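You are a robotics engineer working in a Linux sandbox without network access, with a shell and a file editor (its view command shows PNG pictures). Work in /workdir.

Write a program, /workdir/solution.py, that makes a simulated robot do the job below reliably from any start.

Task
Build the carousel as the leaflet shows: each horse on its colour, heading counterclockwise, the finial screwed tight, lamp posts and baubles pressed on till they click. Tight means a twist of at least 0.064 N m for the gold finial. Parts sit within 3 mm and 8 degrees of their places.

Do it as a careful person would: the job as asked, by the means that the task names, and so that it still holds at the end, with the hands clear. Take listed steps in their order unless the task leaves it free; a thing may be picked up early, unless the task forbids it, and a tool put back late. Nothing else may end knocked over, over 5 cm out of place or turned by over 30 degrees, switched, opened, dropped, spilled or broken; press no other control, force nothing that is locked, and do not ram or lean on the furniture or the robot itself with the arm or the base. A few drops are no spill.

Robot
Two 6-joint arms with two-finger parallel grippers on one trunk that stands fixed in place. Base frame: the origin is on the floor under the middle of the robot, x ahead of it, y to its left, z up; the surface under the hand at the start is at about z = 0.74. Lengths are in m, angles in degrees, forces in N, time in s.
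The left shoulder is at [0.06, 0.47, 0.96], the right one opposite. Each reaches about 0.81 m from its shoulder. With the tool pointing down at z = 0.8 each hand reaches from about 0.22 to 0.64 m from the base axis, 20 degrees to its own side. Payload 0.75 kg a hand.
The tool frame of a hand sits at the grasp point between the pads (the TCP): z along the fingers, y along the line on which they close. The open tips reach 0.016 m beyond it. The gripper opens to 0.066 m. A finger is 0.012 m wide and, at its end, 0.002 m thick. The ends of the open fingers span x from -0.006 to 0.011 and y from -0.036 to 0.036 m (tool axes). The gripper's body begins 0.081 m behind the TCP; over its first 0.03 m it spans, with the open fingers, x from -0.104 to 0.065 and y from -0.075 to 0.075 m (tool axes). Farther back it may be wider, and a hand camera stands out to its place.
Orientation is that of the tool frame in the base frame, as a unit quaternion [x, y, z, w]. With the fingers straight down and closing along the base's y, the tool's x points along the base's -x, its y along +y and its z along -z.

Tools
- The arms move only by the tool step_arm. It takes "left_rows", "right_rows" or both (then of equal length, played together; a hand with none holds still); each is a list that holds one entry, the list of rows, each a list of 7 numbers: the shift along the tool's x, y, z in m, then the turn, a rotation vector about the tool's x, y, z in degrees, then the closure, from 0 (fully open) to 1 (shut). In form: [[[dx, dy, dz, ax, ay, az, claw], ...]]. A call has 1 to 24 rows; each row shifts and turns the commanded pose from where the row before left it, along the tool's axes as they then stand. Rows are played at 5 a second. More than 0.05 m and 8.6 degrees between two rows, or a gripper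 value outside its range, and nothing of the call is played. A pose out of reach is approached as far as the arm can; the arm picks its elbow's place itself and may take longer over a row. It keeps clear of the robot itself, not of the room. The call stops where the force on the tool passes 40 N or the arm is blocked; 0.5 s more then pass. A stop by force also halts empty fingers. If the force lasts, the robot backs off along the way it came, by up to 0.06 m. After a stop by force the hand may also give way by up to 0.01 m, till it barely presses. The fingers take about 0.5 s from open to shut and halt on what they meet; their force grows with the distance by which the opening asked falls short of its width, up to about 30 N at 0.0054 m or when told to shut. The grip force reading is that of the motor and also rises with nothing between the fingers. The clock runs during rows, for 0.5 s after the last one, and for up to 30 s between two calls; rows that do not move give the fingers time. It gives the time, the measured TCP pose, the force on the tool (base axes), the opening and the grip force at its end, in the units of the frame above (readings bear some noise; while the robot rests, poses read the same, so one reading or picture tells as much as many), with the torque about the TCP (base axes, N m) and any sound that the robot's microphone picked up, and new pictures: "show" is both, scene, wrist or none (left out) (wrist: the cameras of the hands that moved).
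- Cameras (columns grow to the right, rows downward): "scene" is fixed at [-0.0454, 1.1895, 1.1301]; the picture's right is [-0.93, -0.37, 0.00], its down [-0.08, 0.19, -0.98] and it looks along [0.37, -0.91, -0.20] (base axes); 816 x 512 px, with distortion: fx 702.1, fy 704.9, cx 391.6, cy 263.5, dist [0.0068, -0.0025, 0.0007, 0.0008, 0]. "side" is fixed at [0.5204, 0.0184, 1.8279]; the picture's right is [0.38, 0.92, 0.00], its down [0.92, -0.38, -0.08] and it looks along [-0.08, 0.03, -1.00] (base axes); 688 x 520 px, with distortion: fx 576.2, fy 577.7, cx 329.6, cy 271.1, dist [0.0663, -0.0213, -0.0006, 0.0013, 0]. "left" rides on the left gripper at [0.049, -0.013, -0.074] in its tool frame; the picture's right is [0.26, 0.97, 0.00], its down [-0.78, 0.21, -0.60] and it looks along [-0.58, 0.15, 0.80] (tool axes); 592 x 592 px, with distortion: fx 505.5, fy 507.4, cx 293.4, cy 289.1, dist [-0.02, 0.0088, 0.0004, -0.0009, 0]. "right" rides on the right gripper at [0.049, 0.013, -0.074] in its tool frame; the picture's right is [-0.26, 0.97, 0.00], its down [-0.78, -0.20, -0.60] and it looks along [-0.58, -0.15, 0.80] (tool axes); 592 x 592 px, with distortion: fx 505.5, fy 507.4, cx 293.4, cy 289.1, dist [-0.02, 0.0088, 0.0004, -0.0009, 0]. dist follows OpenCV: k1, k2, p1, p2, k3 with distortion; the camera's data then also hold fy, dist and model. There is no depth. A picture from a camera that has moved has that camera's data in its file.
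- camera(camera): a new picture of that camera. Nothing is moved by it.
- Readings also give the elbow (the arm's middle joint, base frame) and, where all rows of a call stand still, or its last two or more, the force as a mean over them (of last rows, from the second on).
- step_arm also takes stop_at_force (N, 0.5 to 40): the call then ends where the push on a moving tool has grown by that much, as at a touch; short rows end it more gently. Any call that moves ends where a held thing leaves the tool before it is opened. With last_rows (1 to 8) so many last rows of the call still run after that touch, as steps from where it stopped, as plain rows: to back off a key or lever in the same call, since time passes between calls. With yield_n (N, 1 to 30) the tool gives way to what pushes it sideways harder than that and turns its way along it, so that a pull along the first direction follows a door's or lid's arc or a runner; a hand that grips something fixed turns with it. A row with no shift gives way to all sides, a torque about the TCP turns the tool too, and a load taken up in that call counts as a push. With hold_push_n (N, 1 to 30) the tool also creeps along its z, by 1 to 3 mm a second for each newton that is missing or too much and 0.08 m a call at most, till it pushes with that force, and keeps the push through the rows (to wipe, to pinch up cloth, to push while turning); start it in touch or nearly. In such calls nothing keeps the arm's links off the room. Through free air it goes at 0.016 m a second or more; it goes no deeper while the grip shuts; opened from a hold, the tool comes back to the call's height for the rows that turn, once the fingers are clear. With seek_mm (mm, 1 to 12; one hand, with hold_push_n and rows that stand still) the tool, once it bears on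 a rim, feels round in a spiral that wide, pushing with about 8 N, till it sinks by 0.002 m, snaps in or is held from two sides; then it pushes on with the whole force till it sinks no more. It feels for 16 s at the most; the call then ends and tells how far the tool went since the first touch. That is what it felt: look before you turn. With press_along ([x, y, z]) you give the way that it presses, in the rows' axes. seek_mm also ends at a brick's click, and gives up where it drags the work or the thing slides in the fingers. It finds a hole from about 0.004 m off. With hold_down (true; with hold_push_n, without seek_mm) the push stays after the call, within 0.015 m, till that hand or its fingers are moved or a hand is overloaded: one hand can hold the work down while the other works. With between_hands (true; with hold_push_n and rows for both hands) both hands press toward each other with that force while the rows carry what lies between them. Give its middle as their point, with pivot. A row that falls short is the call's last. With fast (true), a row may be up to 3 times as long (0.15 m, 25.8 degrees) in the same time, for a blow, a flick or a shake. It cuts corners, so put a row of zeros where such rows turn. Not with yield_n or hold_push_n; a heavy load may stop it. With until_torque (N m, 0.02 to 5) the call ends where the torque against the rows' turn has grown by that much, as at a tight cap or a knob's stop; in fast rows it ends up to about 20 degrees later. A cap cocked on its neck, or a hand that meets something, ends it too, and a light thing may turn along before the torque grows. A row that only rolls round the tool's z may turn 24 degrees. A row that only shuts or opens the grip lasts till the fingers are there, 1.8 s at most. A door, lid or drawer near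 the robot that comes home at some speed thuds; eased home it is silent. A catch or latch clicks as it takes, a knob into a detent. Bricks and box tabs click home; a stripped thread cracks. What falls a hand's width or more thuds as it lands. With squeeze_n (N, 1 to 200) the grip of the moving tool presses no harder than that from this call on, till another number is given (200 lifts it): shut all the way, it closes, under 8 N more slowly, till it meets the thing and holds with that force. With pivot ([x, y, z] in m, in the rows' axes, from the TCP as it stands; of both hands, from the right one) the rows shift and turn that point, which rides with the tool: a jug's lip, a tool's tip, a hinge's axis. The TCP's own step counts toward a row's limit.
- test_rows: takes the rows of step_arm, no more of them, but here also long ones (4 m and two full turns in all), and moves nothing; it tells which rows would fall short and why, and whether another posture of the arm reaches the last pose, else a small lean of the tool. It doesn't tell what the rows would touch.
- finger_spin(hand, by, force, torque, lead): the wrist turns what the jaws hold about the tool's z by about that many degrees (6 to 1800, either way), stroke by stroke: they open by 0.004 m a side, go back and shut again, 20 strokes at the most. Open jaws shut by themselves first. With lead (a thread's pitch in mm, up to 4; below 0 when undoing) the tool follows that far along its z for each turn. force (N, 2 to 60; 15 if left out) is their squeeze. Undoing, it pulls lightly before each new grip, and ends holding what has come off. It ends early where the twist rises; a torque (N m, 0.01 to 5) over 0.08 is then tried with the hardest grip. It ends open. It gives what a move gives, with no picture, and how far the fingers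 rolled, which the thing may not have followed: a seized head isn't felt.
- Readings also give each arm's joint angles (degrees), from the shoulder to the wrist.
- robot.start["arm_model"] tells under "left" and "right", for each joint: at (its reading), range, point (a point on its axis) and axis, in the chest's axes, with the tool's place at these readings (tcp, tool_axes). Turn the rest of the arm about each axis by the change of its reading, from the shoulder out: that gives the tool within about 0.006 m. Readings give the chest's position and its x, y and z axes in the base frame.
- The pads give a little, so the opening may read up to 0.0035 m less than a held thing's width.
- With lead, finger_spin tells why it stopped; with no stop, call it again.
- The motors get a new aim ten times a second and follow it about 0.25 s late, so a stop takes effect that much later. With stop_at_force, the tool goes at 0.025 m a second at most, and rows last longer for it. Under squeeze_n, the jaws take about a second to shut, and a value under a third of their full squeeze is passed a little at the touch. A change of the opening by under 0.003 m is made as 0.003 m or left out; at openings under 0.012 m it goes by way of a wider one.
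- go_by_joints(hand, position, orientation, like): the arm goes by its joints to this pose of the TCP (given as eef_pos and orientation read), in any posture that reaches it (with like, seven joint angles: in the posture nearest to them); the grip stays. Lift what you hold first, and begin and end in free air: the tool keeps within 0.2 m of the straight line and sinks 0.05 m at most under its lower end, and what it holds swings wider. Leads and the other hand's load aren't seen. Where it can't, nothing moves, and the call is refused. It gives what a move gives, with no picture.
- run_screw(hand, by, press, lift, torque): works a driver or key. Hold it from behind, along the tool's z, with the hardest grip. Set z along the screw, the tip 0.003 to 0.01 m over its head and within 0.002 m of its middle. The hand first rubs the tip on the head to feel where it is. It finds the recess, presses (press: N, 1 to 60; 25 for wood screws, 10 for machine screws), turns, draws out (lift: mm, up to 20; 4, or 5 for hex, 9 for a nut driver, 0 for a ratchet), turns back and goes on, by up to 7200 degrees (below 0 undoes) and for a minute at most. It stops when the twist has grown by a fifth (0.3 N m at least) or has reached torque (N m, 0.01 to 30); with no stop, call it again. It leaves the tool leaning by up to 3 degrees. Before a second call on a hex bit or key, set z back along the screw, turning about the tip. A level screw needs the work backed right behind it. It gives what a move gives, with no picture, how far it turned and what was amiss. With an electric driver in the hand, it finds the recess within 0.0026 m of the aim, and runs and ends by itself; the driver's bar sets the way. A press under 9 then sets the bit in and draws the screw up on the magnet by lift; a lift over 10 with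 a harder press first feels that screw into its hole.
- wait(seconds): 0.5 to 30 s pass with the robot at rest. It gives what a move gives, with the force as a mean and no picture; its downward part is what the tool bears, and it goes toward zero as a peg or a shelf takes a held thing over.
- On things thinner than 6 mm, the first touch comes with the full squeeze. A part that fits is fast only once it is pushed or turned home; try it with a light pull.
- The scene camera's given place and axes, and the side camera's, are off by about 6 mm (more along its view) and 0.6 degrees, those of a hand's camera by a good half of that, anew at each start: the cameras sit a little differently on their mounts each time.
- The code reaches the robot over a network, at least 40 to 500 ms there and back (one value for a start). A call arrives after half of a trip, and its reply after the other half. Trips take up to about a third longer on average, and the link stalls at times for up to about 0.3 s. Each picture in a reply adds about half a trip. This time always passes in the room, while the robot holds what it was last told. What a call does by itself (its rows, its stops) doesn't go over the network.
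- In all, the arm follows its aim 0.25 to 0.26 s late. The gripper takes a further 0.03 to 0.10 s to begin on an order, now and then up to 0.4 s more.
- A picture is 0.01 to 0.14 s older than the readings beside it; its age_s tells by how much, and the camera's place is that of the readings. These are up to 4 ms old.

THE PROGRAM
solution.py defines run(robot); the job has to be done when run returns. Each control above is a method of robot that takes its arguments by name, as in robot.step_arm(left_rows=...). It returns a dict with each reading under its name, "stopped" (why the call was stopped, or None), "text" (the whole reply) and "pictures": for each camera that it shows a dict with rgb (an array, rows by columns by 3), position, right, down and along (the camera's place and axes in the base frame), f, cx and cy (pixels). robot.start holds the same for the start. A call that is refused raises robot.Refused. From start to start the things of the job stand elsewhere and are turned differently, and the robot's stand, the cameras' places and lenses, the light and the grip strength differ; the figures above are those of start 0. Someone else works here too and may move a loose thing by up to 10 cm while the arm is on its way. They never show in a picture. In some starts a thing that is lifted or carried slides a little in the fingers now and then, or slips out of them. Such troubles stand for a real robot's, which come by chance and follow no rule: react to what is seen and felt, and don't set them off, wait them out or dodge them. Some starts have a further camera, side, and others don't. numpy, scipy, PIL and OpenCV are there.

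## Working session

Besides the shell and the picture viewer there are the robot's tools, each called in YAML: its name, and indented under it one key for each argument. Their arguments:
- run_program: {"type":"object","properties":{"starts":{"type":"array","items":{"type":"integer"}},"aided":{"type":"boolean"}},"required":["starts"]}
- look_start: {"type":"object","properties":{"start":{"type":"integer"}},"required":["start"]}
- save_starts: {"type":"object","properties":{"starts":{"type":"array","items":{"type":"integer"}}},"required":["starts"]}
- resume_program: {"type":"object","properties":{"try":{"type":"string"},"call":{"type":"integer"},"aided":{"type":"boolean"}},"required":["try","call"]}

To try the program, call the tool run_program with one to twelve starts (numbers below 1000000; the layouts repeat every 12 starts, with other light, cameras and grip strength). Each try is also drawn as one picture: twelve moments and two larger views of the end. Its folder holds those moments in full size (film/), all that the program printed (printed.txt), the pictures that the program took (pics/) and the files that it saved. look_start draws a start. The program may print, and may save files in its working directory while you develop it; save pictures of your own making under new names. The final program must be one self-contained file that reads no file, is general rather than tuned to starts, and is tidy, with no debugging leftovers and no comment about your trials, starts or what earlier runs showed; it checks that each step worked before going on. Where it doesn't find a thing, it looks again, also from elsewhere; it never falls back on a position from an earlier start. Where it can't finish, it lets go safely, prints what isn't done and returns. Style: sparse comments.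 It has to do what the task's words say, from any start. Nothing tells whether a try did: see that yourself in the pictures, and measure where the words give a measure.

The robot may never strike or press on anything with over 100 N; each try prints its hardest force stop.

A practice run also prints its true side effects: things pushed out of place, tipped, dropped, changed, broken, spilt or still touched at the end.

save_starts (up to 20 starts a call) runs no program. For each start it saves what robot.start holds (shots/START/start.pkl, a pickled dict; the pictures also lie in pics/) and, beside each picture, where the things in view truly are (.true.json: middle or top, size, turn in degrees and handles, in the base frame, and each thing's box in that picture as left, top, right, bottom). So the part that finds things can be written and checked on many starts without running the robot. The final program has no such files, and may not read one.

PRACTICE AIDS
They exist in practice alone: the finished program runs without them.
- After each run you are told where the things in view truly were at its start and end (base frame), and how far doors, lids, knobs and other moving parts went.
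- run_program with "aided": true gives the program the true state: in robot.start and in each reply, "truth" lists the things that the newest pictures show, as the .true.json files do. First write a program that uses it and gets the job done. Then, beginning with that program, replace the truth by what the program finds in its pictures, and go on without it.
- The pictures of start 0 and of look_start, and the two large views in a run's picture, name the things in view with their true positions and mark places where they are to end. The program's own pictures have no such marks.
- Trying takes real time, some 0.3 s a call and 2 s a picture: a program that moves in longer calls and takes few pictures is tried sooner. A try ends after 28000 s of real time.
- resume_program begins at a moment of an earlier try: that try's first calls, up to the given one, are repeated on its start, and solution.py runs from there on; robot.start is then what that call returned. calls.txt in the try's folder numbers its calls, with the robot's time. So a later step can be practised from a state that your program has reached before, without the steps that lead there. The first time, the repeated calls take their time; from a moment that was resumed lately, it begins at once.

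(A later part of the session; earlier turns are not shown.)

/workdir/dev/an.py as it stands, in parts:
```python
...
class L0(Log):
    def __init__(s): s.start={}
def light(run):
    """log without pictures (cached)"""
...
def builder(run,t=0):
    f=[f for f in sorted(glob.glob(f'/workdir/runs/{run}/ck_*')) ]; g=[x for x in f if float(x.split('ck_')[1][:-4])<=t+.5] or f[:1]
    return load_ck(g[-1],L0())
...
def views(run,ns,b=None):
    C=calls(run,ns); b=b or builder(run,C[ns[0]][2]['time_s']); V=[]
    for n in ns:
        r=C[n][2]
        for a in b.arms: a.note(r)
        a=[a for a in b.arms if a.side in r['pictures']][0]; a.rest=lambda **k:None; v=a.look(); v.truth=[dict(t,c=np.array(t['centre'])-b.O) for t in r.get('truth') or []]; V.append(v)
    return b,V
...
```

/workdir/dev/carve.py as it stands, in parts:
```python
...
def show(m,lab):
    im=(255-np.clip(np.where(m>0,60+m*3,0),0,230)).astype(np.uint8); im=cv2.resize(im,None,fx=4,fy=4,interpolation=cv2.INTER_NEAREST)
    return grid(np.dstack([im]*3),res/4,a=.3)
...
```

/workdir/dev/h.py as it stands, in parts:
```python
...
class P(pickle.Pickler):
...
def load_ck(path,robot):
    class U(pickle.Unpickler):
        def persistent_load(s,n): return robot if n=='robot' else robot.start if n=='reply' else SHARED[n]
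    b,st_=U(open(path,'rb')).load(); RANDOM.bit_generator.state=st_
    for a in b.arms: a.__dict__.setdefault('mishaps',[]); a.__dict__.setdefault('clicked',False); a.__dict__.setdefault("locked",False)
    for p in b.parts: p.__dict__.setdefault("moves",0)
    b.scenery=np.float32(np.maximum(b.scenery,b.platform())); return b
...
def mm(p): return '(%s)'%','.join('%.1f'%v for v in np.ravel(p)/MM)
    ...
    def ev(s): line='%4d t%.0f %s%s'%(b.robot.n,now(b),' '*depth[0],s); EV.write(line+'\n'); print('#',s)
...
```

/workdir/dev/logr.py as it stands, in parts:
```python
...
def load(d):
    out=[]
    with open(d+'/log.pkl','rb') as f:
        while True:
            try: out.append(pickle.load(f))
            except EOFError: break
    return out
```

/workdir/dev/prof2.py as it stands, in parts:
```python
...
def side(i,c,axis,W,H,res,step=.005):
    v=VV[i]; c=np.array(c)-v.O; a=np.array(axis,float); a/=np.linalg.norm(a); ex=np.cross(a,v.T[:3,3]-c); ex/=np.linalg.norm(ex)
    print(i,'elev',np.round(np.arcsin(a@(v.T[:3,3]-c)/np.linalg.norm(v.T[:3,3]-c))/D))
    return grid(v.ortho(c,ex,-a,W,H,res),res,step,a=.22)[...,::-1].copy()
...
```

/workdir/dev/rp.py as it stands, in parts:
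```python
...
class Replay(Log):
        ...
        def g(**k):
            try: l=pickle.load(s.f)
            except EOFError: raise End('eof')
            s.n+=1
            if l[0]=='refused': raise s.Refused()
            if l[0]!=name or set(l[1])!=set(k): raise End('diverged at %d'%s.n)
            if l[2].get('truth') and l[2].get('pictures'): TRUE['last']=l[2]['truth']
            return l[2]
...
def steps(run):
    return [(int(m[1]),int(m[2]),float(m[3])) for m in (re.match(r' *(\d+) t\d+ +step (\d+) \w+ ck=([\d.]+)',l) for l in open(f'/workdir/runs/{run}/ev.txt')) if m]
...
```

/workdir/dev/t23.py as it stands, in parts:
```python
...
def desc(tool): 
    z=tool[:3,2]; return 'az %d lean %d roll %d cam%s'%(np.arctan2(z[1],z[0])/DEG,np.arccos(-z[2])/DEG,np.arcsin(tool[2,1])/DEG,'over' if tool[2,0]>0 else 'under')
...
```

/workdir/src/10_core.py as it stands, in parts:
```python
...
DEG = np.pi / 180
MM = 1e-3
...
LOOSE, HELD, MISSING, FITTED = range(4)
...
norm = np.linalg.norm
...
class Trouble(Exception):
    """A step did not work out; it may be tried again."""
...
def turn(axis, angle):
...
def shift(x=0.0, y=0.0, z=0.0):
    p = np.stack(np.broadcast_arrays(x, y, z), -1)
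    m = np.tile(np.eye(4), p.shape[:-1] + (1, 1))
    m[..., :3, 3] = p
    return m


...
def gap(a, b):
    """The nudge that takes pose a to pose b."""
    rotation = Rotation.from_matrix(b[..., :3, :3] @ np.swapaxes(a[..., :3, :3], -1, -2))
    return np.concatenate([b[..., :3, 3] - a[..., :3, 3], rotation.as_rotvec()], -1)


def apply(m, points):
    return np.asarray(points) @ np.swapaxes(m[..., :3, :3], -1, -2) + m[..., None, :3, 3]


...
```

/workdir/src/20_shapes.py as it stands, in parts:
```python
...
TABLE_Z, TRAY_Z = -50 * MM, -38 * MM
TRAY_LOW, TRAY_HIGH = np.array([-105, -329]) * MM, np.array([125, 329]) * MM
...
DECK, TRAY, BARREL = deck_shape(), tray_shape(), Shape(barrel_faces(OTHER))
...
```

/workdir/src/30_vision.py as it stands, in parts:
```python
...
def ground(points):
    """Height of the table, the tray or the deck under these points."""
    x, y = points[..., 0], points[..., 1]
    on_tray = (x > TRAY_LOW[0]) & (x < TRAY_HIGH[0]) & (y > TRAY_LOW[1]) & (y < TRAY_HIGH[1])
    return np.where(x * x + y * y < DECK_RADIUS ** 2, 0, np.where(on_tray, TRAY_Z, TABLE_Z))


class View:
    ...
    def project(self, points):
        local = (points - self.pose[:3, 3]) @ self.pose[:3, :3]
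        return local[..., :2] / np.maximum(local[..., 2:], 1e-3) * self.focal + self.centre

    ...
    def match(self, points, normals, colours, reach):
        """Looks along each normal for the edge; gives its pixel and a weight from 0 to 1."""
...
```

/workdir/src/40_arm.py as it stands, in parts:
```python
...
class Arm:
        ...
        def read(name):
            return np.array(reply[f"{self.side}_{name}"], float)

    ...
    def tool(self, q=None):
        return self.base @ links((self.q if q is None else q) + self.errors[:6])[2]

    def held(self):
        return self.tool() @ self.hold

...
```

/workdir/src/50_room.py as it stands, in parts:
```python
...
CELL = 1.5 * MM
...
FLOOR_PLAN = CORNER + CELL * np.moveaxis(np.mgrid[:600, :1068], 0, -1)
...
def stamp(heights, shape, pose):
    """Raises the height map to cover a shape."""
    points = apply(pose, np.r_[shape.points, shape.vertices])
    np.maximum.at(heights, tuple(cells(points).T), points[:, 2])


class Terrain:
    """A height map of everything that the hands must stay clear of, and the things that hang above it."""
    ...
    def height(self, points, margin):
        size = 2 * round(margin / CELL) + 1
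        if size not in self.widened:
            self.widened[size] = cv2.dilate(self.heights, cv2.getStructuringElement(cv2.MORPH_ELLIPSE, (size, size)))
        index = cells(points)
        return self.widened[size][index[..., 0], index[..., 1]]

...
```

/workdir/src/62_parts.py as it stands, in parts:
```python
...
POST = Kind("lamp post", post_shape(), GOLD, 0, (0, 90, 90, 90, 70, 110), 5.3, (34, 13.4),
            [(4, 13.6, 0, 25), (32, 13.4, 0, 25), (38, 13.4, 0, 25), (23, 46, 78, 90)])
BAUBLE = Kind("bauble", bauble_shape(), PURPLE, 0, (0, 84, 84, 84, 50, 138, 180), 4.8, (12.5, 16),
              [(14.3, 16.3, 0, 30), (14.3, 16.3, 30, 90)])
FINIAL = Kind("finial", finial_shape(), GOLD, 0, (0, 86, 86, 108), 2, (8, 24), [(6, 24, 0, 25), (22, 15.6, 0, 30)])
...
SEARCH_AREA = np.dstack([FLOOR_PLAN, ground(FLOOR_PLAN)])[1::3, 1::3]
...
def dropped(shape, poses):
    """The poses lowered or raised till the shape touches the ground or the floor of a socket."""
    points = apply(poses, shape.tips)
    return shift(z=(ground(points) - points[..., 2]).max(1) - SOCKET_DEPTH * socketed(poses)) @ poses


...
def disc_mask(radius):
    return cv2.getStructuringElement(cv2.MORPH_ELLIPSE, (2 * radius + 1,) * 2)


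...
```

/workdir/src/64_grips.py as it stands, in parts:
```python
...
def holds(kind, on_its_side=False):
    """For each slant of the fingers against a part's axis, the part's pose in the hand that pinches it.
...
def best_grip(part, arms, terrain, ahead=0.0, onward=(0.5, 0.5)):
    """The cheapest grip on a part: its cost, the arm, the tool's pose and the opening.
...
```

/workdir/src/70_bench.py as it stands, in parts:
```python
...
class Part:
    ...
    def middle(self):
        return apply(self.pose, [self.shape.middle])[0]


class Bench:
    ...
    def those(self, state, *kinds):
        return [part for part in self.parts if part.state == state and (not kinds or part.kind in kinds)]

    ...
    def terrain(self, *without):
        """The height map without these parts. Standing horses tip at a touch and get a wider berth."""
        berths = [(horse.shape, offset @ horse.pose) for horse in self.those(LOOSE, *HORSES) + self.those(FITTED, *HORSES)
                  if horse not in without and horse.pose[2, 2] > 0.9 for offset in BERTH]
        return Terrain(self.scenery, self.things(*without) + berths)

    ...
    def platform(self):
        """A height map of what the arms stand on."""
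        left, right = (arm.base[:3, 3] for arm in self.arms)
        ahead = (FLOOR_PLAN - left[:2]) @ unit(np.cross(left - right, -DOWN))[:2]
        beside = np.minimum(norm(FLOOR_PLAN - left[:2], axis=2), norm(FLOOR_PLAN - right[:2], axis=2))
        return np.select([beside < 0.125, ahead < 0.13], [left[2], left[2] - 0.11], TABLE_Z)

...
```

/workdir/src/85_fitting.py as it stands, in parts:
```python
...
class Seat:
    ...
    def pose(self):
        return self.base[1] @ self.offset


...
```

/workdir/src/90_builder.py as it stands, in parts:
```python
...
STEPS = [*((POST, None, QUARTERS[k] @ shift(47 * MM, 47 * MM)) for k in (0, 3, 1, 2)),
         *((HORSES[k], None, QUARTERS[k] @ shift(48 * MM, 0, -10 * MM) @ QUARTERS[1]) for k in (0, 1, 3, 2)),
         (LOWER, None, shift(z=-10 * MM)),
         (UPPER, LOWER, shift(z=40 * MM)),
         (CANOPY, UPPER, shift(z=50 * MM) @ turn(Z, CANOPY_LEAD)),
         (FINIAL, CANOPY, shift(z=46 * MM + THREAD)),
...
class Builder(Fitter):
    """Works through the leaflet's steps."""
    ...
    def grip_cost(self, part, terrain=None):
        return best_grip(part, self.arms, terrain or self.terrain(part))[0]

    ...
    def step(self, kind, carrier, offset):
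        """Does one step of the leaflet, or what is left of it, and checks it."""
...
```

View /workdir/v/m.png

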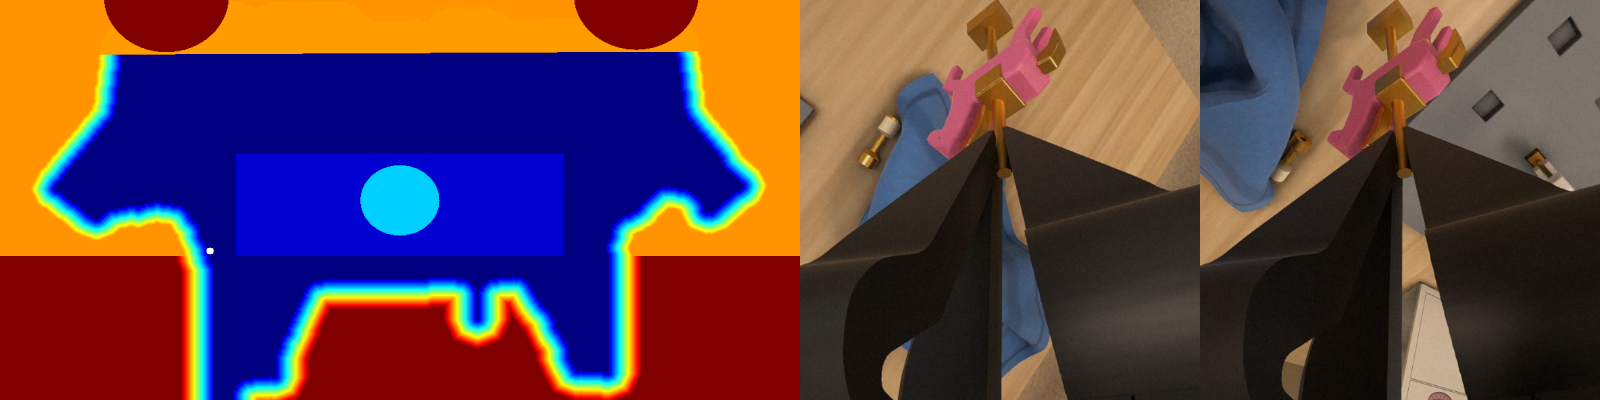

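```bash
cd /workdir/dev && cat > t154.py <<'E'
import os; os.environ['SRC']='src_bak20'
from rp import *
import lib
run='043_start215'; L=light(run)
for n in range(734,752):
    r=L[n][2]; O=np.array([.525,-.1,.79])
    print(n,L[n][0],list(L[n][1])[:1],r['left_eef_pos'],r['left_contact_force'],r['left_opening'],[(t['name'][:6],mm(np.array(t['centre'])-O),round(t['tilt'])) for t in r.get('truth') or [] if any(k in t['name'] for k in('finial','canopy'))] if r['pictures'] else '')
_r=lib.refine
def rf(kind,start,views,*a,**k):
    p,q=_r(kind,start,views,*a,**k)
    if sys._getframe(1).f_code.co_name=='enter': print('entered?',mm(start[:3,3]),mm(p[:3,3]),q,'seat',mm(sys._getframe(1).f_locals['seat'].pose[:3,3]))
    return p,q
lib.refine=rf
_l=Builder.line_up
def l(s,arm,seat):
    h=arm.hold; g=_l(s,arm,seat); print('hold change',mm(gap(arm.tool()@h,arm.held())[:3]),gap(arm.tool()@h,arm.held())[3:]/DEG,'goal',mm(g[:3,3])); return g
Builder.line_up=l
n,i,t=[x for x in steps(run) if x[1]==11][0]
r=Replay(run,n); b=load_ck('/workdir/runs/%s/ck_%06.1f.pkl'%(run,t),r)
try: b.step(*STEPS[i])
except End as e: print(run,i,e)
except Trouble as e: print(e)
E
python3 t154.py; grep -n -A14 "def finial_shape\|def canopy_shape\|def column_shape" ../src/20_shapes.py | cut -c1-170; cat xf.py | head -60
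```

```text
734 step_arm ['left_rows'] [0.5284, -0.0903, 0.9507] [-11.7, 10.4, -0.2] 0.0222 
735 step_arm ['left_rows'] [0.5288, -0.0927, 0.9442] [-11.3, 10.7, 0.1] 0.0222 
736 step_arm ['right_rows'] [0.5288, -0.0928, 0.9439] [-11.9, 11.0, 1.0] 0.0222 [('stripe', '(1.0,0.0,103.0)', 1), ('gold f', '(1.0,-1.0,151.0)', 1)]
737 step_arm ['left_rows'] [0.5296, -0.0908, 0.9547] [2.9, -0.3, -4.8] 0.0222 
738 go_by_joints ['hand'] [0.5292, -0.0909, 0.9562] [7.2, -7.0, -3.0] 0.0222 
739 go_by_joints ['hand'] [0.529, -0.091, 0.9562] [5.8, -6.6, -2.6] 0.0222 
740 step_arm ['right_rows'] [0.529, -0.091, 0.9563] [7.3, -5.7, -3.0] 0.0222 [('stripe', '(1.0,1.0,103.0)', 0), ('gold f', '(1.0,0.0,163.0)', 1)]
741 go_by_joints ['hand'] [0.529, -0.0916, 0.958] [-0.4, 0.9, -3.5] 0.0222 
742 step_arm ['right_rows'] [0.529, -0.0916, 0.958] [-0.4, 0.7, -4.4] 0.0222 [('stripe', '(1.0,1.0,103.0)', 0), ('gold f', '(1.0,0.0,165.0)', 1)]
743 step_arm ['left_rows'] [0.5279, -0.089, 0.946] [-10.9, 10.1, -0.5] 0.0222 
744 step_arm ['left_rows'] [0.5319, -0.0906, 0.9522] [-10.9, 9.5, 1.8] 0.0222 
745 step_arm ['left_rows'] [0.5284, -0.0901, 0.9428] [-11.2, 10.1, 0.2] 0.0222 
746 step_arm ['left_rows'] [0.5298, -0.0906, 0.9424] [-10.7, 10.2, 0.6] 0.0222 
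747 step_arm ['left_rows'] [0.53, -0.0898, 0.9493] [-0.6, 0.0, -4.9] 0.0222 
748 go_by_joints ['hand'] [0.53, -0.0897, 0.9497] [-1.6, 1.5, -4.9] 0.0222 
749 step_arm ['right_rows'] [0.53, -0.0897, 0.9497] [-0.5, 0.4, -5.3] 0.0222 [('stripe', '(2.0,3.0,110.0)', 1), ('gold f', '(2.0,1.0,157.0)', 1)]
750 go_by_joints ['hand'] [0.53, -0.0897, 0.9498] [-0.9, 0.8, -5.7] 0.0222 
751 step_arm ['right_rows'] [0.5301, -0.0897, 0.9498] [-0.8, 0.3, -6.1] 0.0222 [('stripe', '(2.0,3.0,110.0)', 1), ('gold f', '(2.0,1.0,157.0)', 1)]
hold change (0.2,-0.2,-2.1) [-0.39 -0.14 -0.  ] goal (0.5,-1.1,132.0)
entered? (0.8,-1.2,131.6) (0.7,-1.7,133.6) 0.6627593263128114 seat (0.4,-0.5,131.9)
hold change (-0.9,-0.7,3.8) [0.46 1.12 0.02] goal (0.8,1.0,131.9)
the canopy is not to be seen in its place
104:def finial_shape():
105-    return Shape(lathe([(0, 0), (11.9, 0, GOLD), (11.9, 12), (4, 16), (7.8, 20), (7.8, 24), (3.9, 29), (0.7, 35), (0, 35)]), 2)
106-
107-
108-def barrel_faces(colour):
109-    return lathe([(0, 10), (16.1, 10, colour), (17.05, 11), (17.05, 11.9), (17.2, 11.95, GOLD), (17.2, 15.05),
110-                  (17.05, 15.1, colour), (17.05, 44.9), (17.2, 44.95, GOLD), (17.2, 48.1), (17.05, 48.15, colour),
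111-                  (17.05, 49.1), (16.1, 50.1), (0, 50.1)], 32)
112-
113-
114-def key_faces(colour):
115-    """The square tenon of a column, and the lower one's socket."""
116-    tenon = hull(np.c_[square(6.5), [0] * 4], np.c_[square(8), [1.5] * 4], PALE)[:5] + prism(square(8), 1.5, 10, PALE)[:4]
117-    return tenon + (decal(square(8.4), 50.15, HOLE) if colour == TEAL else [])
118-
--
120:def column_shape(colour):
121-    rod = lathe([(2.9, 50), (2.9, 103, GOLD), (2, 104), (0, 104)], 12) if colour == WHITE else []
122-    return Shape(barrel_faces(colour) + key_faces(colour) + rod, 2.5)
123-
124-
125-def horse_shape(colour):
126-    faces = prism(oblong(-8, 8, -4.9, 4.9), 0, 10.3, GOLD)
127-    faces += lathe([(1.95, 10.3), (1.95, 44, GOLD)], 10) + lathe([(1.95, 58), (1.95, 88, GOLD), (0, 88)], 10)
128-    faces += slab([(-15.3, 43.3), (12.4, 43.2), (13.3, 50), (5, 57.4), (-12.5, 57.2), (-17, 54)], -6, 6, colour)
129-    faces += slab([(4, 56), (13.3, 50), (17.6, 63), (16.7, 70.6), (14, 72), (9.6, 65.6)], -6, 6, colour)
130-    faces += slab([(16.6, 63), (23, 59.5), (25.4, 62), (18.7, 70.3), (15, 70)], -6, 6, colour)
131-    faces += slab(oblong(-6.5, 3.6, 50, 58), -6.5, 6.5, GOLD)
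132-    faces += slab([(3.6, 58), (7, 58), (12, 71), (9.9, 71), (5.4, 65)], -2, 2, GOLD)
133-    frills = slab([(-24.9, 44.7), (-17.7, 52.4), (-16, 55.7), (-21, 56.3), (-24.8, 51.8)], -2, 2, GOLD)
134-    for y0, y1 in ((-6, -2.2), (2.2, 6)):
--
143:def canopy_shape():
144-    stripes = (PINK, WHITE) * 8
145-    faces = lathe([(0, 0), (72.5, 0, OTHER), (72.5, 6, *stripes), (75.1, 7.3, GOLD), (75, 8.9), (72.9, 9.4),
146-                   (15, 30, *stripes), (15, 46, WHITE), (3.35, 46), (0, 46, HOLE)], 48)
147-    for k in range(4):
148-        faces += placed(turn(Z, k * 90 * DEG) @ shift(54), lathe(
149-            [(7.9, 13), (7.9, 21.7, WHITE), (1.9, 21.7), (1.9, 26.5, GOLD), (0, 26.5)], 12))
150-    return Shape(faces, 3.5)
151-
152-
153-def deck_shape():
154-    faces = lathe([(79, -38), (77.5, -8, OTHER), (79, -8), (79, -5.8), (77.8, -5.8), (77.8, 0), (0, 0, WOOD)], 64)
155-    faces += decal(square(8.4), 0.05, HOLE)
156-    faces += prism(oblong(85, 94, -10, 10), -21.5, -18, OTHER) + prism(oblong(78, 85, -2, 2), -21.5, -18, OTHER)
157-    for k, colour in enumerate(PATCHES):
"""finial torque experiment"""
from h import *
def tr(self,arm,*names):
    r=self.robot.camera(camera='scene'); T={t['name']:t for t in r.get('truth') or []}
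    if not all(n in T for n in names):
        r=self.robot.camera(camera=arm.side); T.update({t['name']:t for t in r.get('truth') or []})
    return ' '.join('%s%s t%d y%.0f'%(n[:3],mm(np.array(T[n]['centre'])-self.O).replace('.0',''),T[n]['tilt'],T[n]['yaw']) for n in names if n in T)+(len(names)>1)*''.join(' LEAN '+n for n in T if 'horse' in n and T[n]['tilt']>2)
def xwind(self,arm,finial,home,tools):
    ev=lib.ev; state=dict(n=0)
    def M(): return '%.2f'%arm.wrench[5]
    def grip(sq,left):
        arm.rest(4,0,squeeze_n=sq); return raised(tools,left-MM)
    def back(stroke): arm.rest(2,FINIAL_OPENING,squeeze_n=200); arm.glide(*raised(stroke[::-1],MM))
    def measure():
        pose,q=self.measure(finial,finial.pose,[self.witness(arm)],(1.5,1.5,2,2,2,2)); left=np.clip(pose[2,3]-home[2,3],0,THREAD); finial.pose=raised(home,left); return left,pose[2,3]-home[2,3]
    def short(sq,left,raw,n=4):
        stroke=grip(sq,left)[:n]; o=arm.opening; g=arm.reply[arm.side+'_grip_force']; s=M(); hold=inv(arm.tool())@finial.pose
        arm.glide(*stroke[1:]); s+=' mv '+M(); arm.rest(1); s+=' r1 '+M(); arm.rest(5); s+=' r5 '+M(); arm.rest(5); s+=' r5 '+M()+' f%s'%np.round(arm.wrench[:3])
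        d=gap(finial.pose,arm.tool()@hold)
        ev('short sq%d g%.0f raw%.2f op%.1f>%.1f %s d%s %.0f %s'%(sq,g,raw/MM,o/MM,arm.opening/MM,s,mm(d[:3]),d[5]/DEG,tr(self,arm,'gold finial','striped canopy')))
        if not state['n']: state['n']=1; ev(arm.reply['text'][:900].replace('\n',' | '))
        back(stroke)
    for count in range(60):
        left,raw=measure()
        if left<.75*MM: break
        if left<1.6*MM: short(14,left,raw)
        stroke=grip(14,left); arm.glide(*stroke[1:]); back(stroke)
    for count in range(16):
        left,raw=measure(); short(14,left,raw)
    for sq in (10,14,18,18,22,22,26,26,30,30,200,200,200,200,14):
        left,raw=measure(); short(sq,left,raw)
def job(b):
    Builder.wind=xwind; b.survey()
    for step in STEPS[4:12]: b.persist(b.step,*step)
def xlet_go(self, arm, pose, state):
    name=arm.part.kind.name; horse='horse' in name
    def probe(s):
        if horse: lib.ev('probe %s tool%s %s %s'%(s,mm(apply(arm.tool(),[PAD_END])),desc(arm.tool()),tr(self,arm,name)))
    probe('landed'); arm.slacken(); probe('slack')
    width, terrain = max(arm.opening + MM, arm.part.kind.width), self.terrain()
    roomy = terrain.clears(raised(arm.tool(), 4 * MM)[None], width + FINGER_ROOM)[0]
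    arm.release(pose, state)
    arm.rest(3, width + (FINGER_ROOM if roomy else RELEASE_ROOM)); probe('open')
    arm.lift(HOVER, pace=0.01); probe('lifted')
def horsejob(b):
    Builder.let_go=xlet_go; b.survey()
    horse=b.those(LOOSE,HORSES[3])[0]; arm=b.arms[0]; rng=np.random.default_rng(3)
    def once():
        terrain=b.terrain(horse); tools=grips(horse.kind,[horse.pose])[0]; c=effort(arm,tools,terrain,.015)
        if horse.pose[2,2]>.9: c[(SLANTS>-39*DEG)|(SLANTS<-55*DEG)]=np.inf
        else: c=c+6*np.abs(tools[...,2,1])
        c=c+rng.uniform(0,1,c.shape); t=tools[np.unravel_index(c.argmin(),c.shape)]
        if b.grasp(arm,horse,t,.015): b.set_aside(arm); b.park(arm); lib.ev('probe parked '+tr(b,arm,horse.kind.name))
    for _ in range(9): b.persist(once)
```

```bash
cd /workdir/dev && cat > t155.py <<'E'
from an import *
rows=[]
for run in sorted(glob.glob('/workdir/runs/043_start*')+glob.glob('/workdir/runs/039_start*')):
    run=run.split('/')[-1]
    try: L=light(run)
    except Exception as e: print(run,e); continue
    kind=''
    lines=open(f'/workdir/runs/{run}/ev.txt').read().split('\n')
    for k,l in enumerate(lines):
        m=re.match(r' *(\d+) t\d+ +step \d+ (\w+)',l)
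        if m: kind=m[2]
        m=re.match(r' *(\d+) t\d+ +line_up ->',l)
        if not m: continue
        n=int(m[1]); w='left' if 'left_rows' in L[n][1] else 'right'; h='right' if w=='left' else 'left'
        j=n; pics=[]
        while not (h+'_rows' in L[j][1] or L[j][1].get('hand')==h):
            if L[j][2] and L[j][2]['pictures']: pics.append(j)
            j-=1
        p0=np.array(L[j][2][h+'_eef_pos']); d=[np.array(L[i][2][h+'_eef_pos'])-p0 for i in pics[::-1]]
        nxt=[x for x in lines[k+1:k+3] if 'peck ->' in x]
        rows.append((run[-3:],kind,h,L[j][2][h+'_joint angles'][3],d[0],d[-1],(int(nxt[0].split()[0])-n,'True' in nxt[0]) if nxt else (0,False)))
D=np.array([[r[4],r[5]] for r in rows])/MM; bend=np.array([r[3] for r in rows])
print(len(rows)); 
for lo,hi in((0,45),(45,55),(55,70),(70,180)):
    s=(bend>=lo)&(bend<hi); M=D[s].mean(1)
    print(lo,hi,s.sum(),'xy',np.percentile(norm(M[:,:2],axis=1),[50,80,95,100]),'z',np.percentile(np.abs(M[:,2]),[50,80,95,100]),'between',np.percentile(norm(D[s,1]-D[s,0],axis=1),[50,80,95,100]))
xy=norm(D.mean(1)[:,:2],axis=1); calls_=np.array([r[6][0] for r in rows]); ok=np.array([r[6][1] for r in rows])
for lo,hi in((0,.25),(.25,.5),(.5,1),(1,9)):
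    s=(xy>=lo)&(xy<hi)&(calls_>0); print(lo,hi,s.sum(),calls_[s].mean(),ok[s].mean())
E
python3 t155.py
```

```text
406
0 45 32 xy [0.52 0.73 0.86 1.14] z [0.53 1.48 2.59 3.5 ] between [0.1  0.17 0.36 1.8 ]
45 55 177 xy [0.39 0.72 1.13 1.36] z [0.5  1.1  1.92 3.4 ] between [0.1  0.14 0.28 1.78]
55 70 125 xy [0.36 0.57 0.91 1.08] z [0.4 0.9 1.9 3.2] between [0.   0.14 0.28 0.44]
70 180 72 xy [0.32 0.51 0.87 1.2 ] z [0.3  0.68 1.17 3.7 ] between [0.   0.13 0.28 0.51]
0 0.25 123 4.32520325203252 0.983739837398374
0.25 0.5 142 4.295774647887324 0.9788732394366197
0.5 1 120 4.883333333333334 0.9833333333333333
1 9 21 5.476190476190476 0.9047619047619048
```

```bash
cd /workdir && cat src/50_room.py | head -110; python3 - <<'E'
import json,glob,cv2,numpy as np,os
f=sorted(glob.glob('shots/*/pics/*side.true.json'))[:1]
print(f,[t['name'] for t in json.load(open(f[0]))] if f and isinstance(json.load(open(f[0])),list) else json.load(open(f[0])).keys())
a=cv2.imread(sorted(glob.glob('runs/043_start208/pics/*scene.png'))[0]); 
s=sorted(glob.glob('shots/*/pics/*side.png')); print(s)
b=cv2.imread(s[0])[:512]
if os.path.exists('v/m.png'): os.remove('v/m.png')
cv2.imwrite('v/m.png',np.hstack([a,b]))
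E
```

```text
# ---------------------------------------------------------------- room to move

CELL = 1.5 * MM
CORNER = np.array([-0.45, -0.8])
FLOOR_PLAN = CORNER + CELL * np.moveaxis(np.mgrid[:600, :1068], 0, -1)
TRAVEL_MARGINS = np.array([3, 10, 20]) * MM


def hand_points():
    """Points on a fingertip, on the rest of that finger and on the hand's body, in tool axes."""
    body = prism(oblong(-20, 22, -77, 77), -98, -72, BLACK) + prism(oblong(20, 64, -25, 25), -93, -69, BLACK)
    body += prism(oblong(-113, -65, -22, 22), -134, -98, BLACK) + prism(oblong(-65, 20, -25, 25), -130, -90, BLACK)
    body += hull(np.c_[oblong(-38, 22, -40, 40), [-135] * 4], np.c_[oblong(-24, 22, -77, 77), [-98] * 4], BLACK)[:4]
    body += lathe([(38, -240), (38, -130, BLACK)], 12)
    tip = np.r_[FINGER.vertices, FINGER.points]
    finger = np.r_[FINGER.vertices, Shape([(c / MM, BLACK) for c in FINGER.corners], 9).points]
    return tip[tip[:, 2] > -8 * MM], finger[finger[:, 2] <= -8 * MM], Shape(body, 15)


TIP_POINTS, FINGER_POINTS, BODY = hand_points()
BODY_POINTS = BODY.points
SLEEVE = Shape(lathe([(0, 0), (40, 0, BLACK), (40, 330), (0, 330)], 8), 22)


def limbs(arm):
    """The (shape, pose) pairs of an arm from the elbow on."""
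    _, fore, tool = (arm.base @ link for link in links(arm.q + arm.errors[:6]))
    return [(FINGER, tool @ shift(y=arm.opening / 2)), (FINGER_MATE, tool @ shift(y=-arm.opening / 2)), (BODY, tool),
            (SLEEVE, fore)]


def burden(arm):
    return [(arm.part.shape, arm.tool() @ arm.hold)] if arm.part else []


def cells(points):
    return np.clip(((points[..., :2] - CORNER) / CELL + 0.5).astype(int), 0, np.array(FLOOR_PLAN.shape[:2]) - 1)


def stamp(heights, shape, pose):
    """Raises the height map to cover a shape."""
    points = apply(pose, np.r_[shape.points, shape.vertices])
    np.maximum.at(heights, tuple(cells(points).T), points[:, 2])


class Terrain:
    """A height map of everything that the hands must stay clear of, and the things that hang above it."""

    def __init__(self, heights, things=(), hanging=()):
        self.heights, self.widened = heights.copy(), {}
        for shape, pose in things:
            stamp(self.heights, shape, pose)
        self.hanging = hanging and cKDTree(np.concatenate([apply(pose, shape.points[:600]) for shape, pose in hanging]))

    def height(self, points, margin):
        size = 2 * round(margin / CELL) + 1
        if size not in self.widened:
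            self.widened[size] = cv2.dilate(self.heights, cv2.getStructuringElement(cv2.MORPH_ELLIPSE, (size, size)))
        index = cells(points)
        return self.widened[size][index[..., 0], index[..., 1]]

    def headroom(self, poses, points, margin):
        """For each pose, the least height of its points over all that lies within the margin of them."""
        rooms = [np.zeros(0)]
        for first in range(0, len(poses), 400):
            placed_points = apply(np.float32(poses[first:first + 400]), np.float32(points))
            rooms.append((placed_points[..., 2] - self.height(placed_points, margin)).min(1))
        return np.concatenate(rooms)

    def clears(self, tools, opening, extra=0.0):
        """Whether the hand is free at each of these poses; extra widens its margins."""
        free = np.ones(len(tools), bool)
        for points, margin, lift in ((TIP_POINTS, 1.5 * MM, -1.5 * MM), (FINGER_POINTS, 3 * MM, 0)):
            points = points + (0, opening / 2, 0)
            free[free] = self.headroom(tools[free], np.r_[points, points * (1, -1, 1)], margin + extra) > lift
        free[free] = self.headroom(tools[free], BODY_POINTS, 9 * MM + extra) > 5 * MM + extra
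        return free

    def passes(self, arm, postures, margin):
        """Whether the hand and its load keep this far from everything in each posture."""
        fingers = np.r_[FINGER.vertices, FINGER_POINTS] + (0, arm.opening / 2, 0)
        points = np.r_[fingers, fingers * (1, -1, 1), BODY_POINTS]
        if arm.part:
            points = np.r_[points, apply(arm.hold, arm.part.shape.points[:400])]
        tools = arm.tool(postures)
        free = (self.headroom(tools, points, margin) > margin) & self.spares(arm, postures)
        if self.hanging:
            sleeves = arm.base @ links(postures[free] + arm.errors[:6])[1]
            limb = np.concatenate([apply(tools[free], points[::2]), apply(sleeves, SLEEVE.points)], 1)
            free[free] = np.isinf(self.hanging.query(limb, distance_upper_bound=margin + 12 * MM)[0]).all(1)
        return free

    def spares(self, arm, postures):
        """Whether the forearm is free in each posture."""
        return self.headroom(arm.base @ links(postures + arm.errors[:6])[1], SLEEVE.points, 15 * MM) > 5 * MM


def detours(arm, q):
    """Postures above and behind this one."""
    lifted = q - np.array([6, 14, 26])[:, None] * DEG * SHOULDER
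    backed = arm.joints(shift(z=np.array([0.01, 0.04, 0.06])) @ arm.tool(q) @ shift(z=np.array([-0.04, -0.04, -0.1])), q)
    return np.r_[lifted, backed, [np.r_[q[0], PARKED[1:5], q[5]]]]


def leeway(arm, postures, terrain):
    """How many of the margins the arm keeps in each posture."""
    return sum(terrain.passes(arm, postures, margin) for margin in TRAVEL_MARGINS)


['shots/0/pics/000_side.true.json'] dict_keys(['time_s', 'things'])
['shots/0/pics/000_side.png', 'shots/1/pics/000_side.png', 'shots/10/pics/000_side.png', 'shots/100/pics/000_side.png', 'shots/1001/pics/000_side.png', 'shots/11/pics/000_side.png', 'shots/12/pics/000_side.png', 'shots/13/pics/000_side.png', 'shots/14/pics/000_side.png', 'shots/15/pics/000_side.png', 'shots/16/pics/000_side.png', 'shots/17/pics/000_side.png', 'shots/18/pics/000_side.png', 'shots/19/pics/000_side.png', 'shots/2/pics/000_side.png', 'shots/20/pics/000_side.png', 'shots/20002/pics/000_side.png', 'shots/21/pics/000_side.png', 'shots/22/pics/000_side.png', 'shots/23/pics/000_side.png', 'shots/3/pics/000_side.png', 'shots/300003/pics/000_side.png', 'shots/4/pics/000_side.png', 'shots/4242/pics/000_side.png', 'shots/5/pics/000_side.png', 'shots/54321/pics/000_side.png', 'shots/6/pics/000_side.png', 'shots/7/pics/000_side.png', 'shots/777777/pics/000_side.png', 'shots/8/pics/000_side.png', 'shots/9/pics/000_side.png', 'shots/999/pics/000_side.png']
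```

View /workdir/v/m.png

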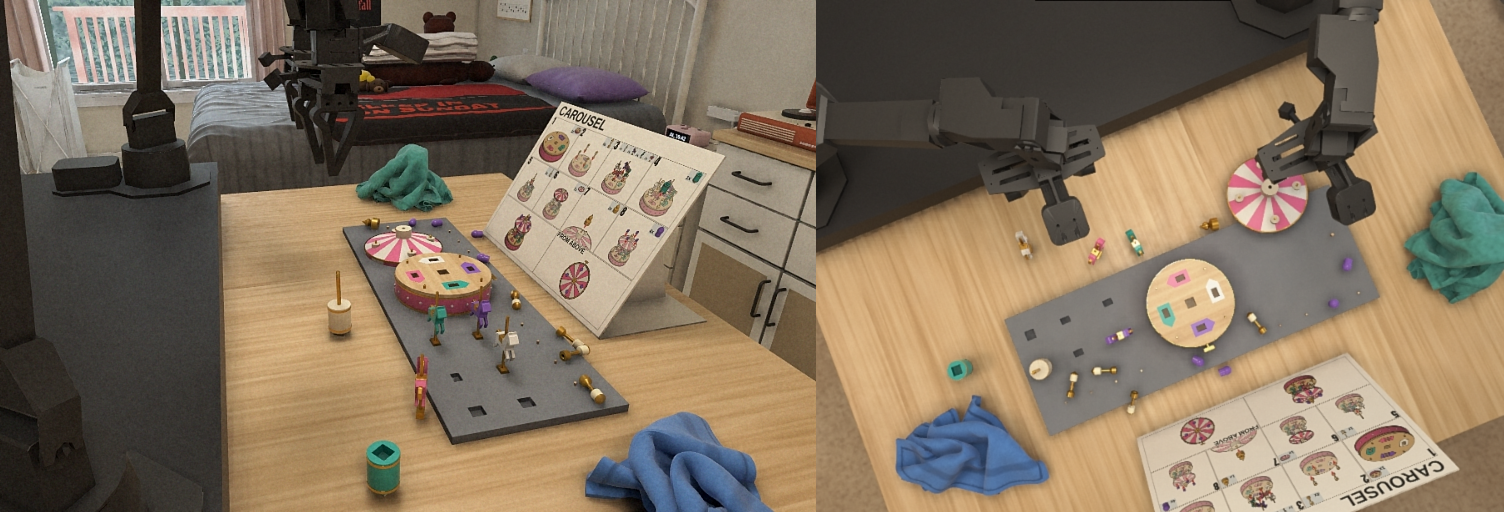

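```bash
cd /workdir/dev && cat sub.py && cat known.py && cat t144.py && sed -n 1,60p ../src/10_core.py | cut -c1-150
```

```text
def sub(f,a,b,n=1):
    p=f'/workdir/src/{f}'+'.py'*(f[-3:]!='.py'); s=open(p).read()
    assert s.count(a)>=1,(f,a)
    if n==1: assert s.count(a)==1,(f,a,s.count(a))
    open(p,'w').write(s.replace(a,b))
def cut(f,a,b,new):
    p=f'/workdir/src/{f}'+'.py'*(f[-3:]!='.py'); s=open(p).read()
    i=s.index(a); j=s.index(b,i) if b else len(s)
    open(p,'w').write(s[:i]+new+s[j:])
from gt import *
def prep(s):
    b=bench(f'010_start{s}'); G=pickle.load(open(f'/workdir/dev/gt{s}.pkl','rb'))
    for v in b.views: v.cover([(DECK,np.eye(4))])
    b.map_scenery(poll(SEARCH_AREA,b.views,[WOOD,GREY]),[p for t,p in G if 'canopy' in t['name']][0])
    pickle.dump(dict(scenery=b.scenery,clutter=b.clutter,cal=[(a.stand,a.bracket,a.errors,a.sightings,a.whites) for a in b.arms],parts=[(t['name'],p) for t,p in G],key=b.robot.start['left_eef_pos'],start=b.robot.start),open(f'/workdir/dev/known{s}.pkl','wb'))
def fill(b,s):
    K=pickle.load(open(f'/workdir/dev/known{s}.pkl','rb')); b.scenery,b.clutter=K['scenery'],K['clutter']
    for a,c in zip(b.arms,K['cal']): a.stand,a.bracket,a.errors,a.sightings,a.whites=c
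    b.scenery=np.float32(np.maximum(b.scenery,b.platform()))
    b.parts=[Part(KINDS[n]) for n,p in K['parts']]; b.layout=s
    for part,(n,p) in zip(b.parts,K['parts']): part.pose,part.state=levelled(part.kind,p),LOOSE
    return b
def offline(s,cls):
    class R: start=pickle.load(open(f'/workdir/dev/known{s}.pkl','rb'))['start']
    return fill(cls(R),s)
if __name__=='__main__':
    keys={}
    for s in range(12): prep(s); keys[s]=pickle.load(open(f'known{s}.pkl','rb'))['key']
    json.dump({k:list(map(float,v)) for k,v in keys.items()},open('keys.json','w')); print(keys)
"""map of the spots from which the rake planner gets a part out (planning only)"""
from dry2 import *
Trouble.__init__=lambda s,*a:Exception.__init__(s,*a)
class Q(Dry):
    def fetch(s,horse,goals):
        e=efforts(horse.kind,goals,s.arms,s.terrain(s.target,horse),RELEASE_ROOM).mean(1)+SLANT_COSTS[:,None]
        side,slant,spin=np.unravel_index(e.argmin(),e.shape); arm=s.arms[side]
        arm.hold=inv(grips(horse.kind,goals[:1])[0,slant,spin])@goals[0]; arm.opening=3*MM; s.grips+=1; return arm
    def set_aside(s,arm): pass
    def push(s,arm,stroke):
        s.pushes+=1
        if s.pushes>16: raise Trouble('loop')
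    def find(s):
        p=s.target; p.state=LOOSE; p.pose=dropped(p.shape,p.pose[None])[0]
        if sum(norm(p.middle-m)<2.5*MM for m in s.seen)>=2: raise Trouble('loop')
        s.seen.append(p.middle)
lay=int(sys.argv[1]); xs=eval(sys.argv[2]); ys=eval(sys.argv[3])
for kind,yaw in eval(os.environ.get("K","(BAUBLE,0),(POST,0),(POST,90),(POST,45)")):
  for x in xs:
    row=''
    for y in ys:
        r=M(lay); r.start=pickle.load(open(f'known{lay}.pkl','rb'))['start']; b=fill(Q(r),lay); p=b.target=b.those(LOOSE,kind)[0]
        b.parts=[q for q in b.parts if q is p or q.kind not in(POST,BAUBLE)]; b.pushes=b.grips=0; b.seen=[]
        p.pose=dropped(p.shape,(shift(x*MM,y*MM-Y0.get(lay,0))@turn(Z,yaw*DEG)@turn(Y,kind.rests[1])@shift(*-p.shape.middle))[None])[0]
        pts=apply(p.pose,p.shape.points)
        if (b.terrain(p).height(pts,0)>pts[:,2]+2*MM).any() or pts[:,0].max()>.16: row+='     .'; continue
        try:
            while b.grip_cost(p)>AWKWARD: b.rake(p)
            row+=' %3d/%d'%(b.pushes,b.grips)
        except Trouble as e: row+='  LOOP' if 'loop' in str(e) else ' %2dCAN'%b.pushes
    print(lay,kind.name[-4:],'%2d'%yaw,x,row,flush=True)
"""Builds the toy carousel with both arms.

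All poses are 4x4 matrices in the deck frame: origin in the middle of the carousel's deck, z up,
x toward the wind-up key. A part's own frame has its origin under its foot and z along its axis.
"""
import itertools
import re
from contextlib import contextmanager, suppress

import cv2
import numpy as np
from scipy.sparse.csgraph import dijkstra
from scipy.spatial import ConvexHull, cKDTree
from scipy.spatial.transform import Rotation

DEG = np.pi / 180
MM = 1e-3
X, Y, Z = 0, 1, 2
DOWN = np.array([0, 0, -1.0])
LOOSE, HELD, MISSING, FITTED = range(4)
RANDOM = np.random.default_rng(1)
norm = np.linalg.norm
inv = np.linalg.inv


class Trouble(Exception):
    """A step did not work out; it may be tried again."""


class NoWay(Trouble):
    """An arm cannot get to a posture."""


# ---------------------------------------------------------------- geometry

def turn(axis, angle):
    angle = np.asarray(angle, float)
    m = np.tile(np.eye(4), angle.shape + (1, 1))
    i, j = (axis + 1) % 3, (axis + 2) % 3
    m[..., i, i] = m[..., j, j] = np.cos(angle)
    m[..., j, i] = np.sin(angle)
    m[..., i, j] = -np.sin(angle)
    return m


def shift(x=0.0, y=0.0, z=0.0):
    p = np.stack(np.broadcast_arrays(x, y, z), -1)
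    m = np.tile(np.eye(4), p.shape[:-1] + (1, 1))
    m[..., :3, 3] = p
    return m


def raised(pose, height):
    return shift(z=height) @ pose


def upright(pose):
    return shift(*pose[:3, 3]) @ turn(Z, np.arctan2(pose[1, 0], pose[0, 0]))
```

```bash
cd /workdir/dev && cat > t156.py <<'E'
from an import *
Trouble.__init__=lambda s,*a:Exception.__init__(s,*a)
def remap(b,slope,top):
    wide = cv2.resize(np.uint8(b.clutter), FLOOR_PLAN.shape[1::-1], interpolation=cv2.INTER_NEAREST)
    behind=(FLOOR_PLAN[...,0]>TRAY_HIGH[0])&(np.abs(FLOOR_PLAN[...,1])<TRAY_HIGH[1]+.03)
    mound = 0.01 * wide + np.where(behind,2.2,slope) * CELL * cv2.distanceTransform(wide, cv2.DIST_L2, 3)
    mound = np.minimum(mound, np.where(behind, 0.35, np.where(FLOOR_PLAN[...,0]>TRAY_HIGH[0],top,.11)))
    b.scenery = np.float32(np.max([ground(FLOOR_PLAN), TABLE_Z + mound, b.platform()], 0)); stamp(b.scenery, TRAY, np.eye(4))
if __name__=='__main__':
  for t in (535.9,609.5):
    b=builder('043_start208',t); p=b.those(LOOSE,POST)[0]
    for sl,top in ((2.2,.35),(1.2,.35),(1.2,.11),(1,.11),(.8,.11)):
        remap(b,sl,top); c,a,tool,_=best_grip(p,b.arms,b.terrain(p)); print(mm(p.middle),sl,top,'%.1f'%c,desc(tool) if np.isfinite(c) else '')
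  rng=np.random.default_rng(0)
  for run in ('043_start208','043_start205','043_start206'):
    b=builder(run,0); cases=[]
    while len(cases)<40:
        kind=[POST,BAUBLE,FINIAL][rng.integers(3)]; p=b.those(LOOSE,kind)[0]
        x,y=rng.uniform(-.1,.2),rng.uniform(.33,.43)*(-1 if kind is POST else 1)
        pose=dropped(p.shape,(shift(x,y)@turn(Z,rng.uniform(0,6.3))@turn(Y,kind.rests[1])@shift(*-p.shape.middle))[None])[0]
        pts=apply(pose,p.shape.points)
        if not (b.terrain(p).height(pts,0)>pts[:,2]+2*MM).any(): cases.append((p,pose))
    for sl,top in ((2.2,.35),(1.2,.35),(1.2,.11),(1,.11)):
        remap(b,sl,top); bad=[]
        for p,pose in cases:
            o=p.pose; p.pose=pose; c=b.grip_cost(p)
            if not np.isfinite(c): bad.append('%s(%d,%d)'%(p.kind.name[0],*p.middle[:2]/MM))
            p.pose=o
        print(run,sl,top,len(bad),*bad,flush=True)
E
time python3 t156.py
```

```text
(113.4,-379.6,-42.0) 2.2 0.35 inf 
(113.4,-379.6,-42.0) 1.2 0.35 inf 
(113.4,-379.6,-42.0) 1.2 0.11 inf 
(113.4,-379.6,-42.0) 1 0.11 inf 
(113.4,-379.6,-42.0) 0.8 0.11 inf 
(135.7,-377.2,-41.8) 2.2 0.35 inf 
(135.7,-377.2,-41.8) 1.2 0.35 inf 
(135.7,-377.2,-41.8) 1.2 0.11 inf 
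(135.7,-377.2,-41.8) 1 0.11 inf 
(135.7,-377.2,-41.8) 0.8 0.11 inf 
043_start208 2.2 0.35 0
043_start208 1.2 0.35 0
043_start208 1.2 0.11 0
043_start208 1 0.11 0
043_start205 2.2 0.35 0
043_start205 1.2 0.35 0
043_start205 1.2 0.11 0
043_start205 1 0.11 0
043_start206 2.2 0.35 1 l(160,-361)
043_start206 1.2 0.35 1 l(160,-361)
043_start206 1.2 0.11 1 l(160,-361)
043_start206 1 0.11 1 l(160,-361)
real	0m43.268s
user	0m42.841s
sys	0m0.499s
```

```bash
cd /workdir/dev && cat > t157.py <<'E'
from t156 import *
b=builder('043_start208',535.9); p=b.those(LOOSE,POST)[0]
xs=np.arange(70,170,12); ys=np.arange(-430,-340,6)
print('    ',ys)
for x in xs: print(x,np.int32((Terrain(b.scenery).height(np.c_[ys*0+x,ys]*MM,0)-TABLE_Z)/MM))
b,V=views('043_start208',[n for n in range(170,177) if light('043_start208')[n][2] and light('043_start208')[n][2]['pictures']],b)
ims=[]
for v in V:
    im=np.ascontiguousarray(v.rgb[...,::-1]); edge=b.clutter&~(cv2.erode(np.uint8(b.clutter),disc_mask(1))>0)
    for x in v.project(SEARCH_AREA[edge]): 
        if v.holds(x): cv2.circle(im,tuple(np.int32(x)),2,(0,255,0),-1)
    ims.append(cv2.resize(im,(450,450),interpolation=cv2.INTER_AREA))
show(ims)
E
python3 t157.py
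```

```text
     [-430 -424 -418 -412 -406 -400 -394 -388 -382 -376 -370 -364 -358 -352 -346]
70 [70 59 46 35 22  0  0  0  0  0  0  0  0  0  0]
82 [73 60 47 35 22  0  0  0  0  0  0  0  0  0  0]
94 [82 69 57 44 33 20 13  0  0  0  0  0  0  0  0]
106 [93 80 69 56 45 33 22 13  0  0  0  0  0  0  0]
118 [101  88  76  63  50  38  25  13   0   0   0   0   0   0   0]
130 [110  98  85  73  60  47  35  22   0   0   0   0   0   0   0]
142 [114 102  89  77  64  51  39  26  19   0   0   0   0   0   0]
154 [125 113 100  88  75  62  51  38  28  16   0   0   0   0   0]
166 [129 117 104  91  79  66  54  41  28  16   0   0   0   0   0]
```

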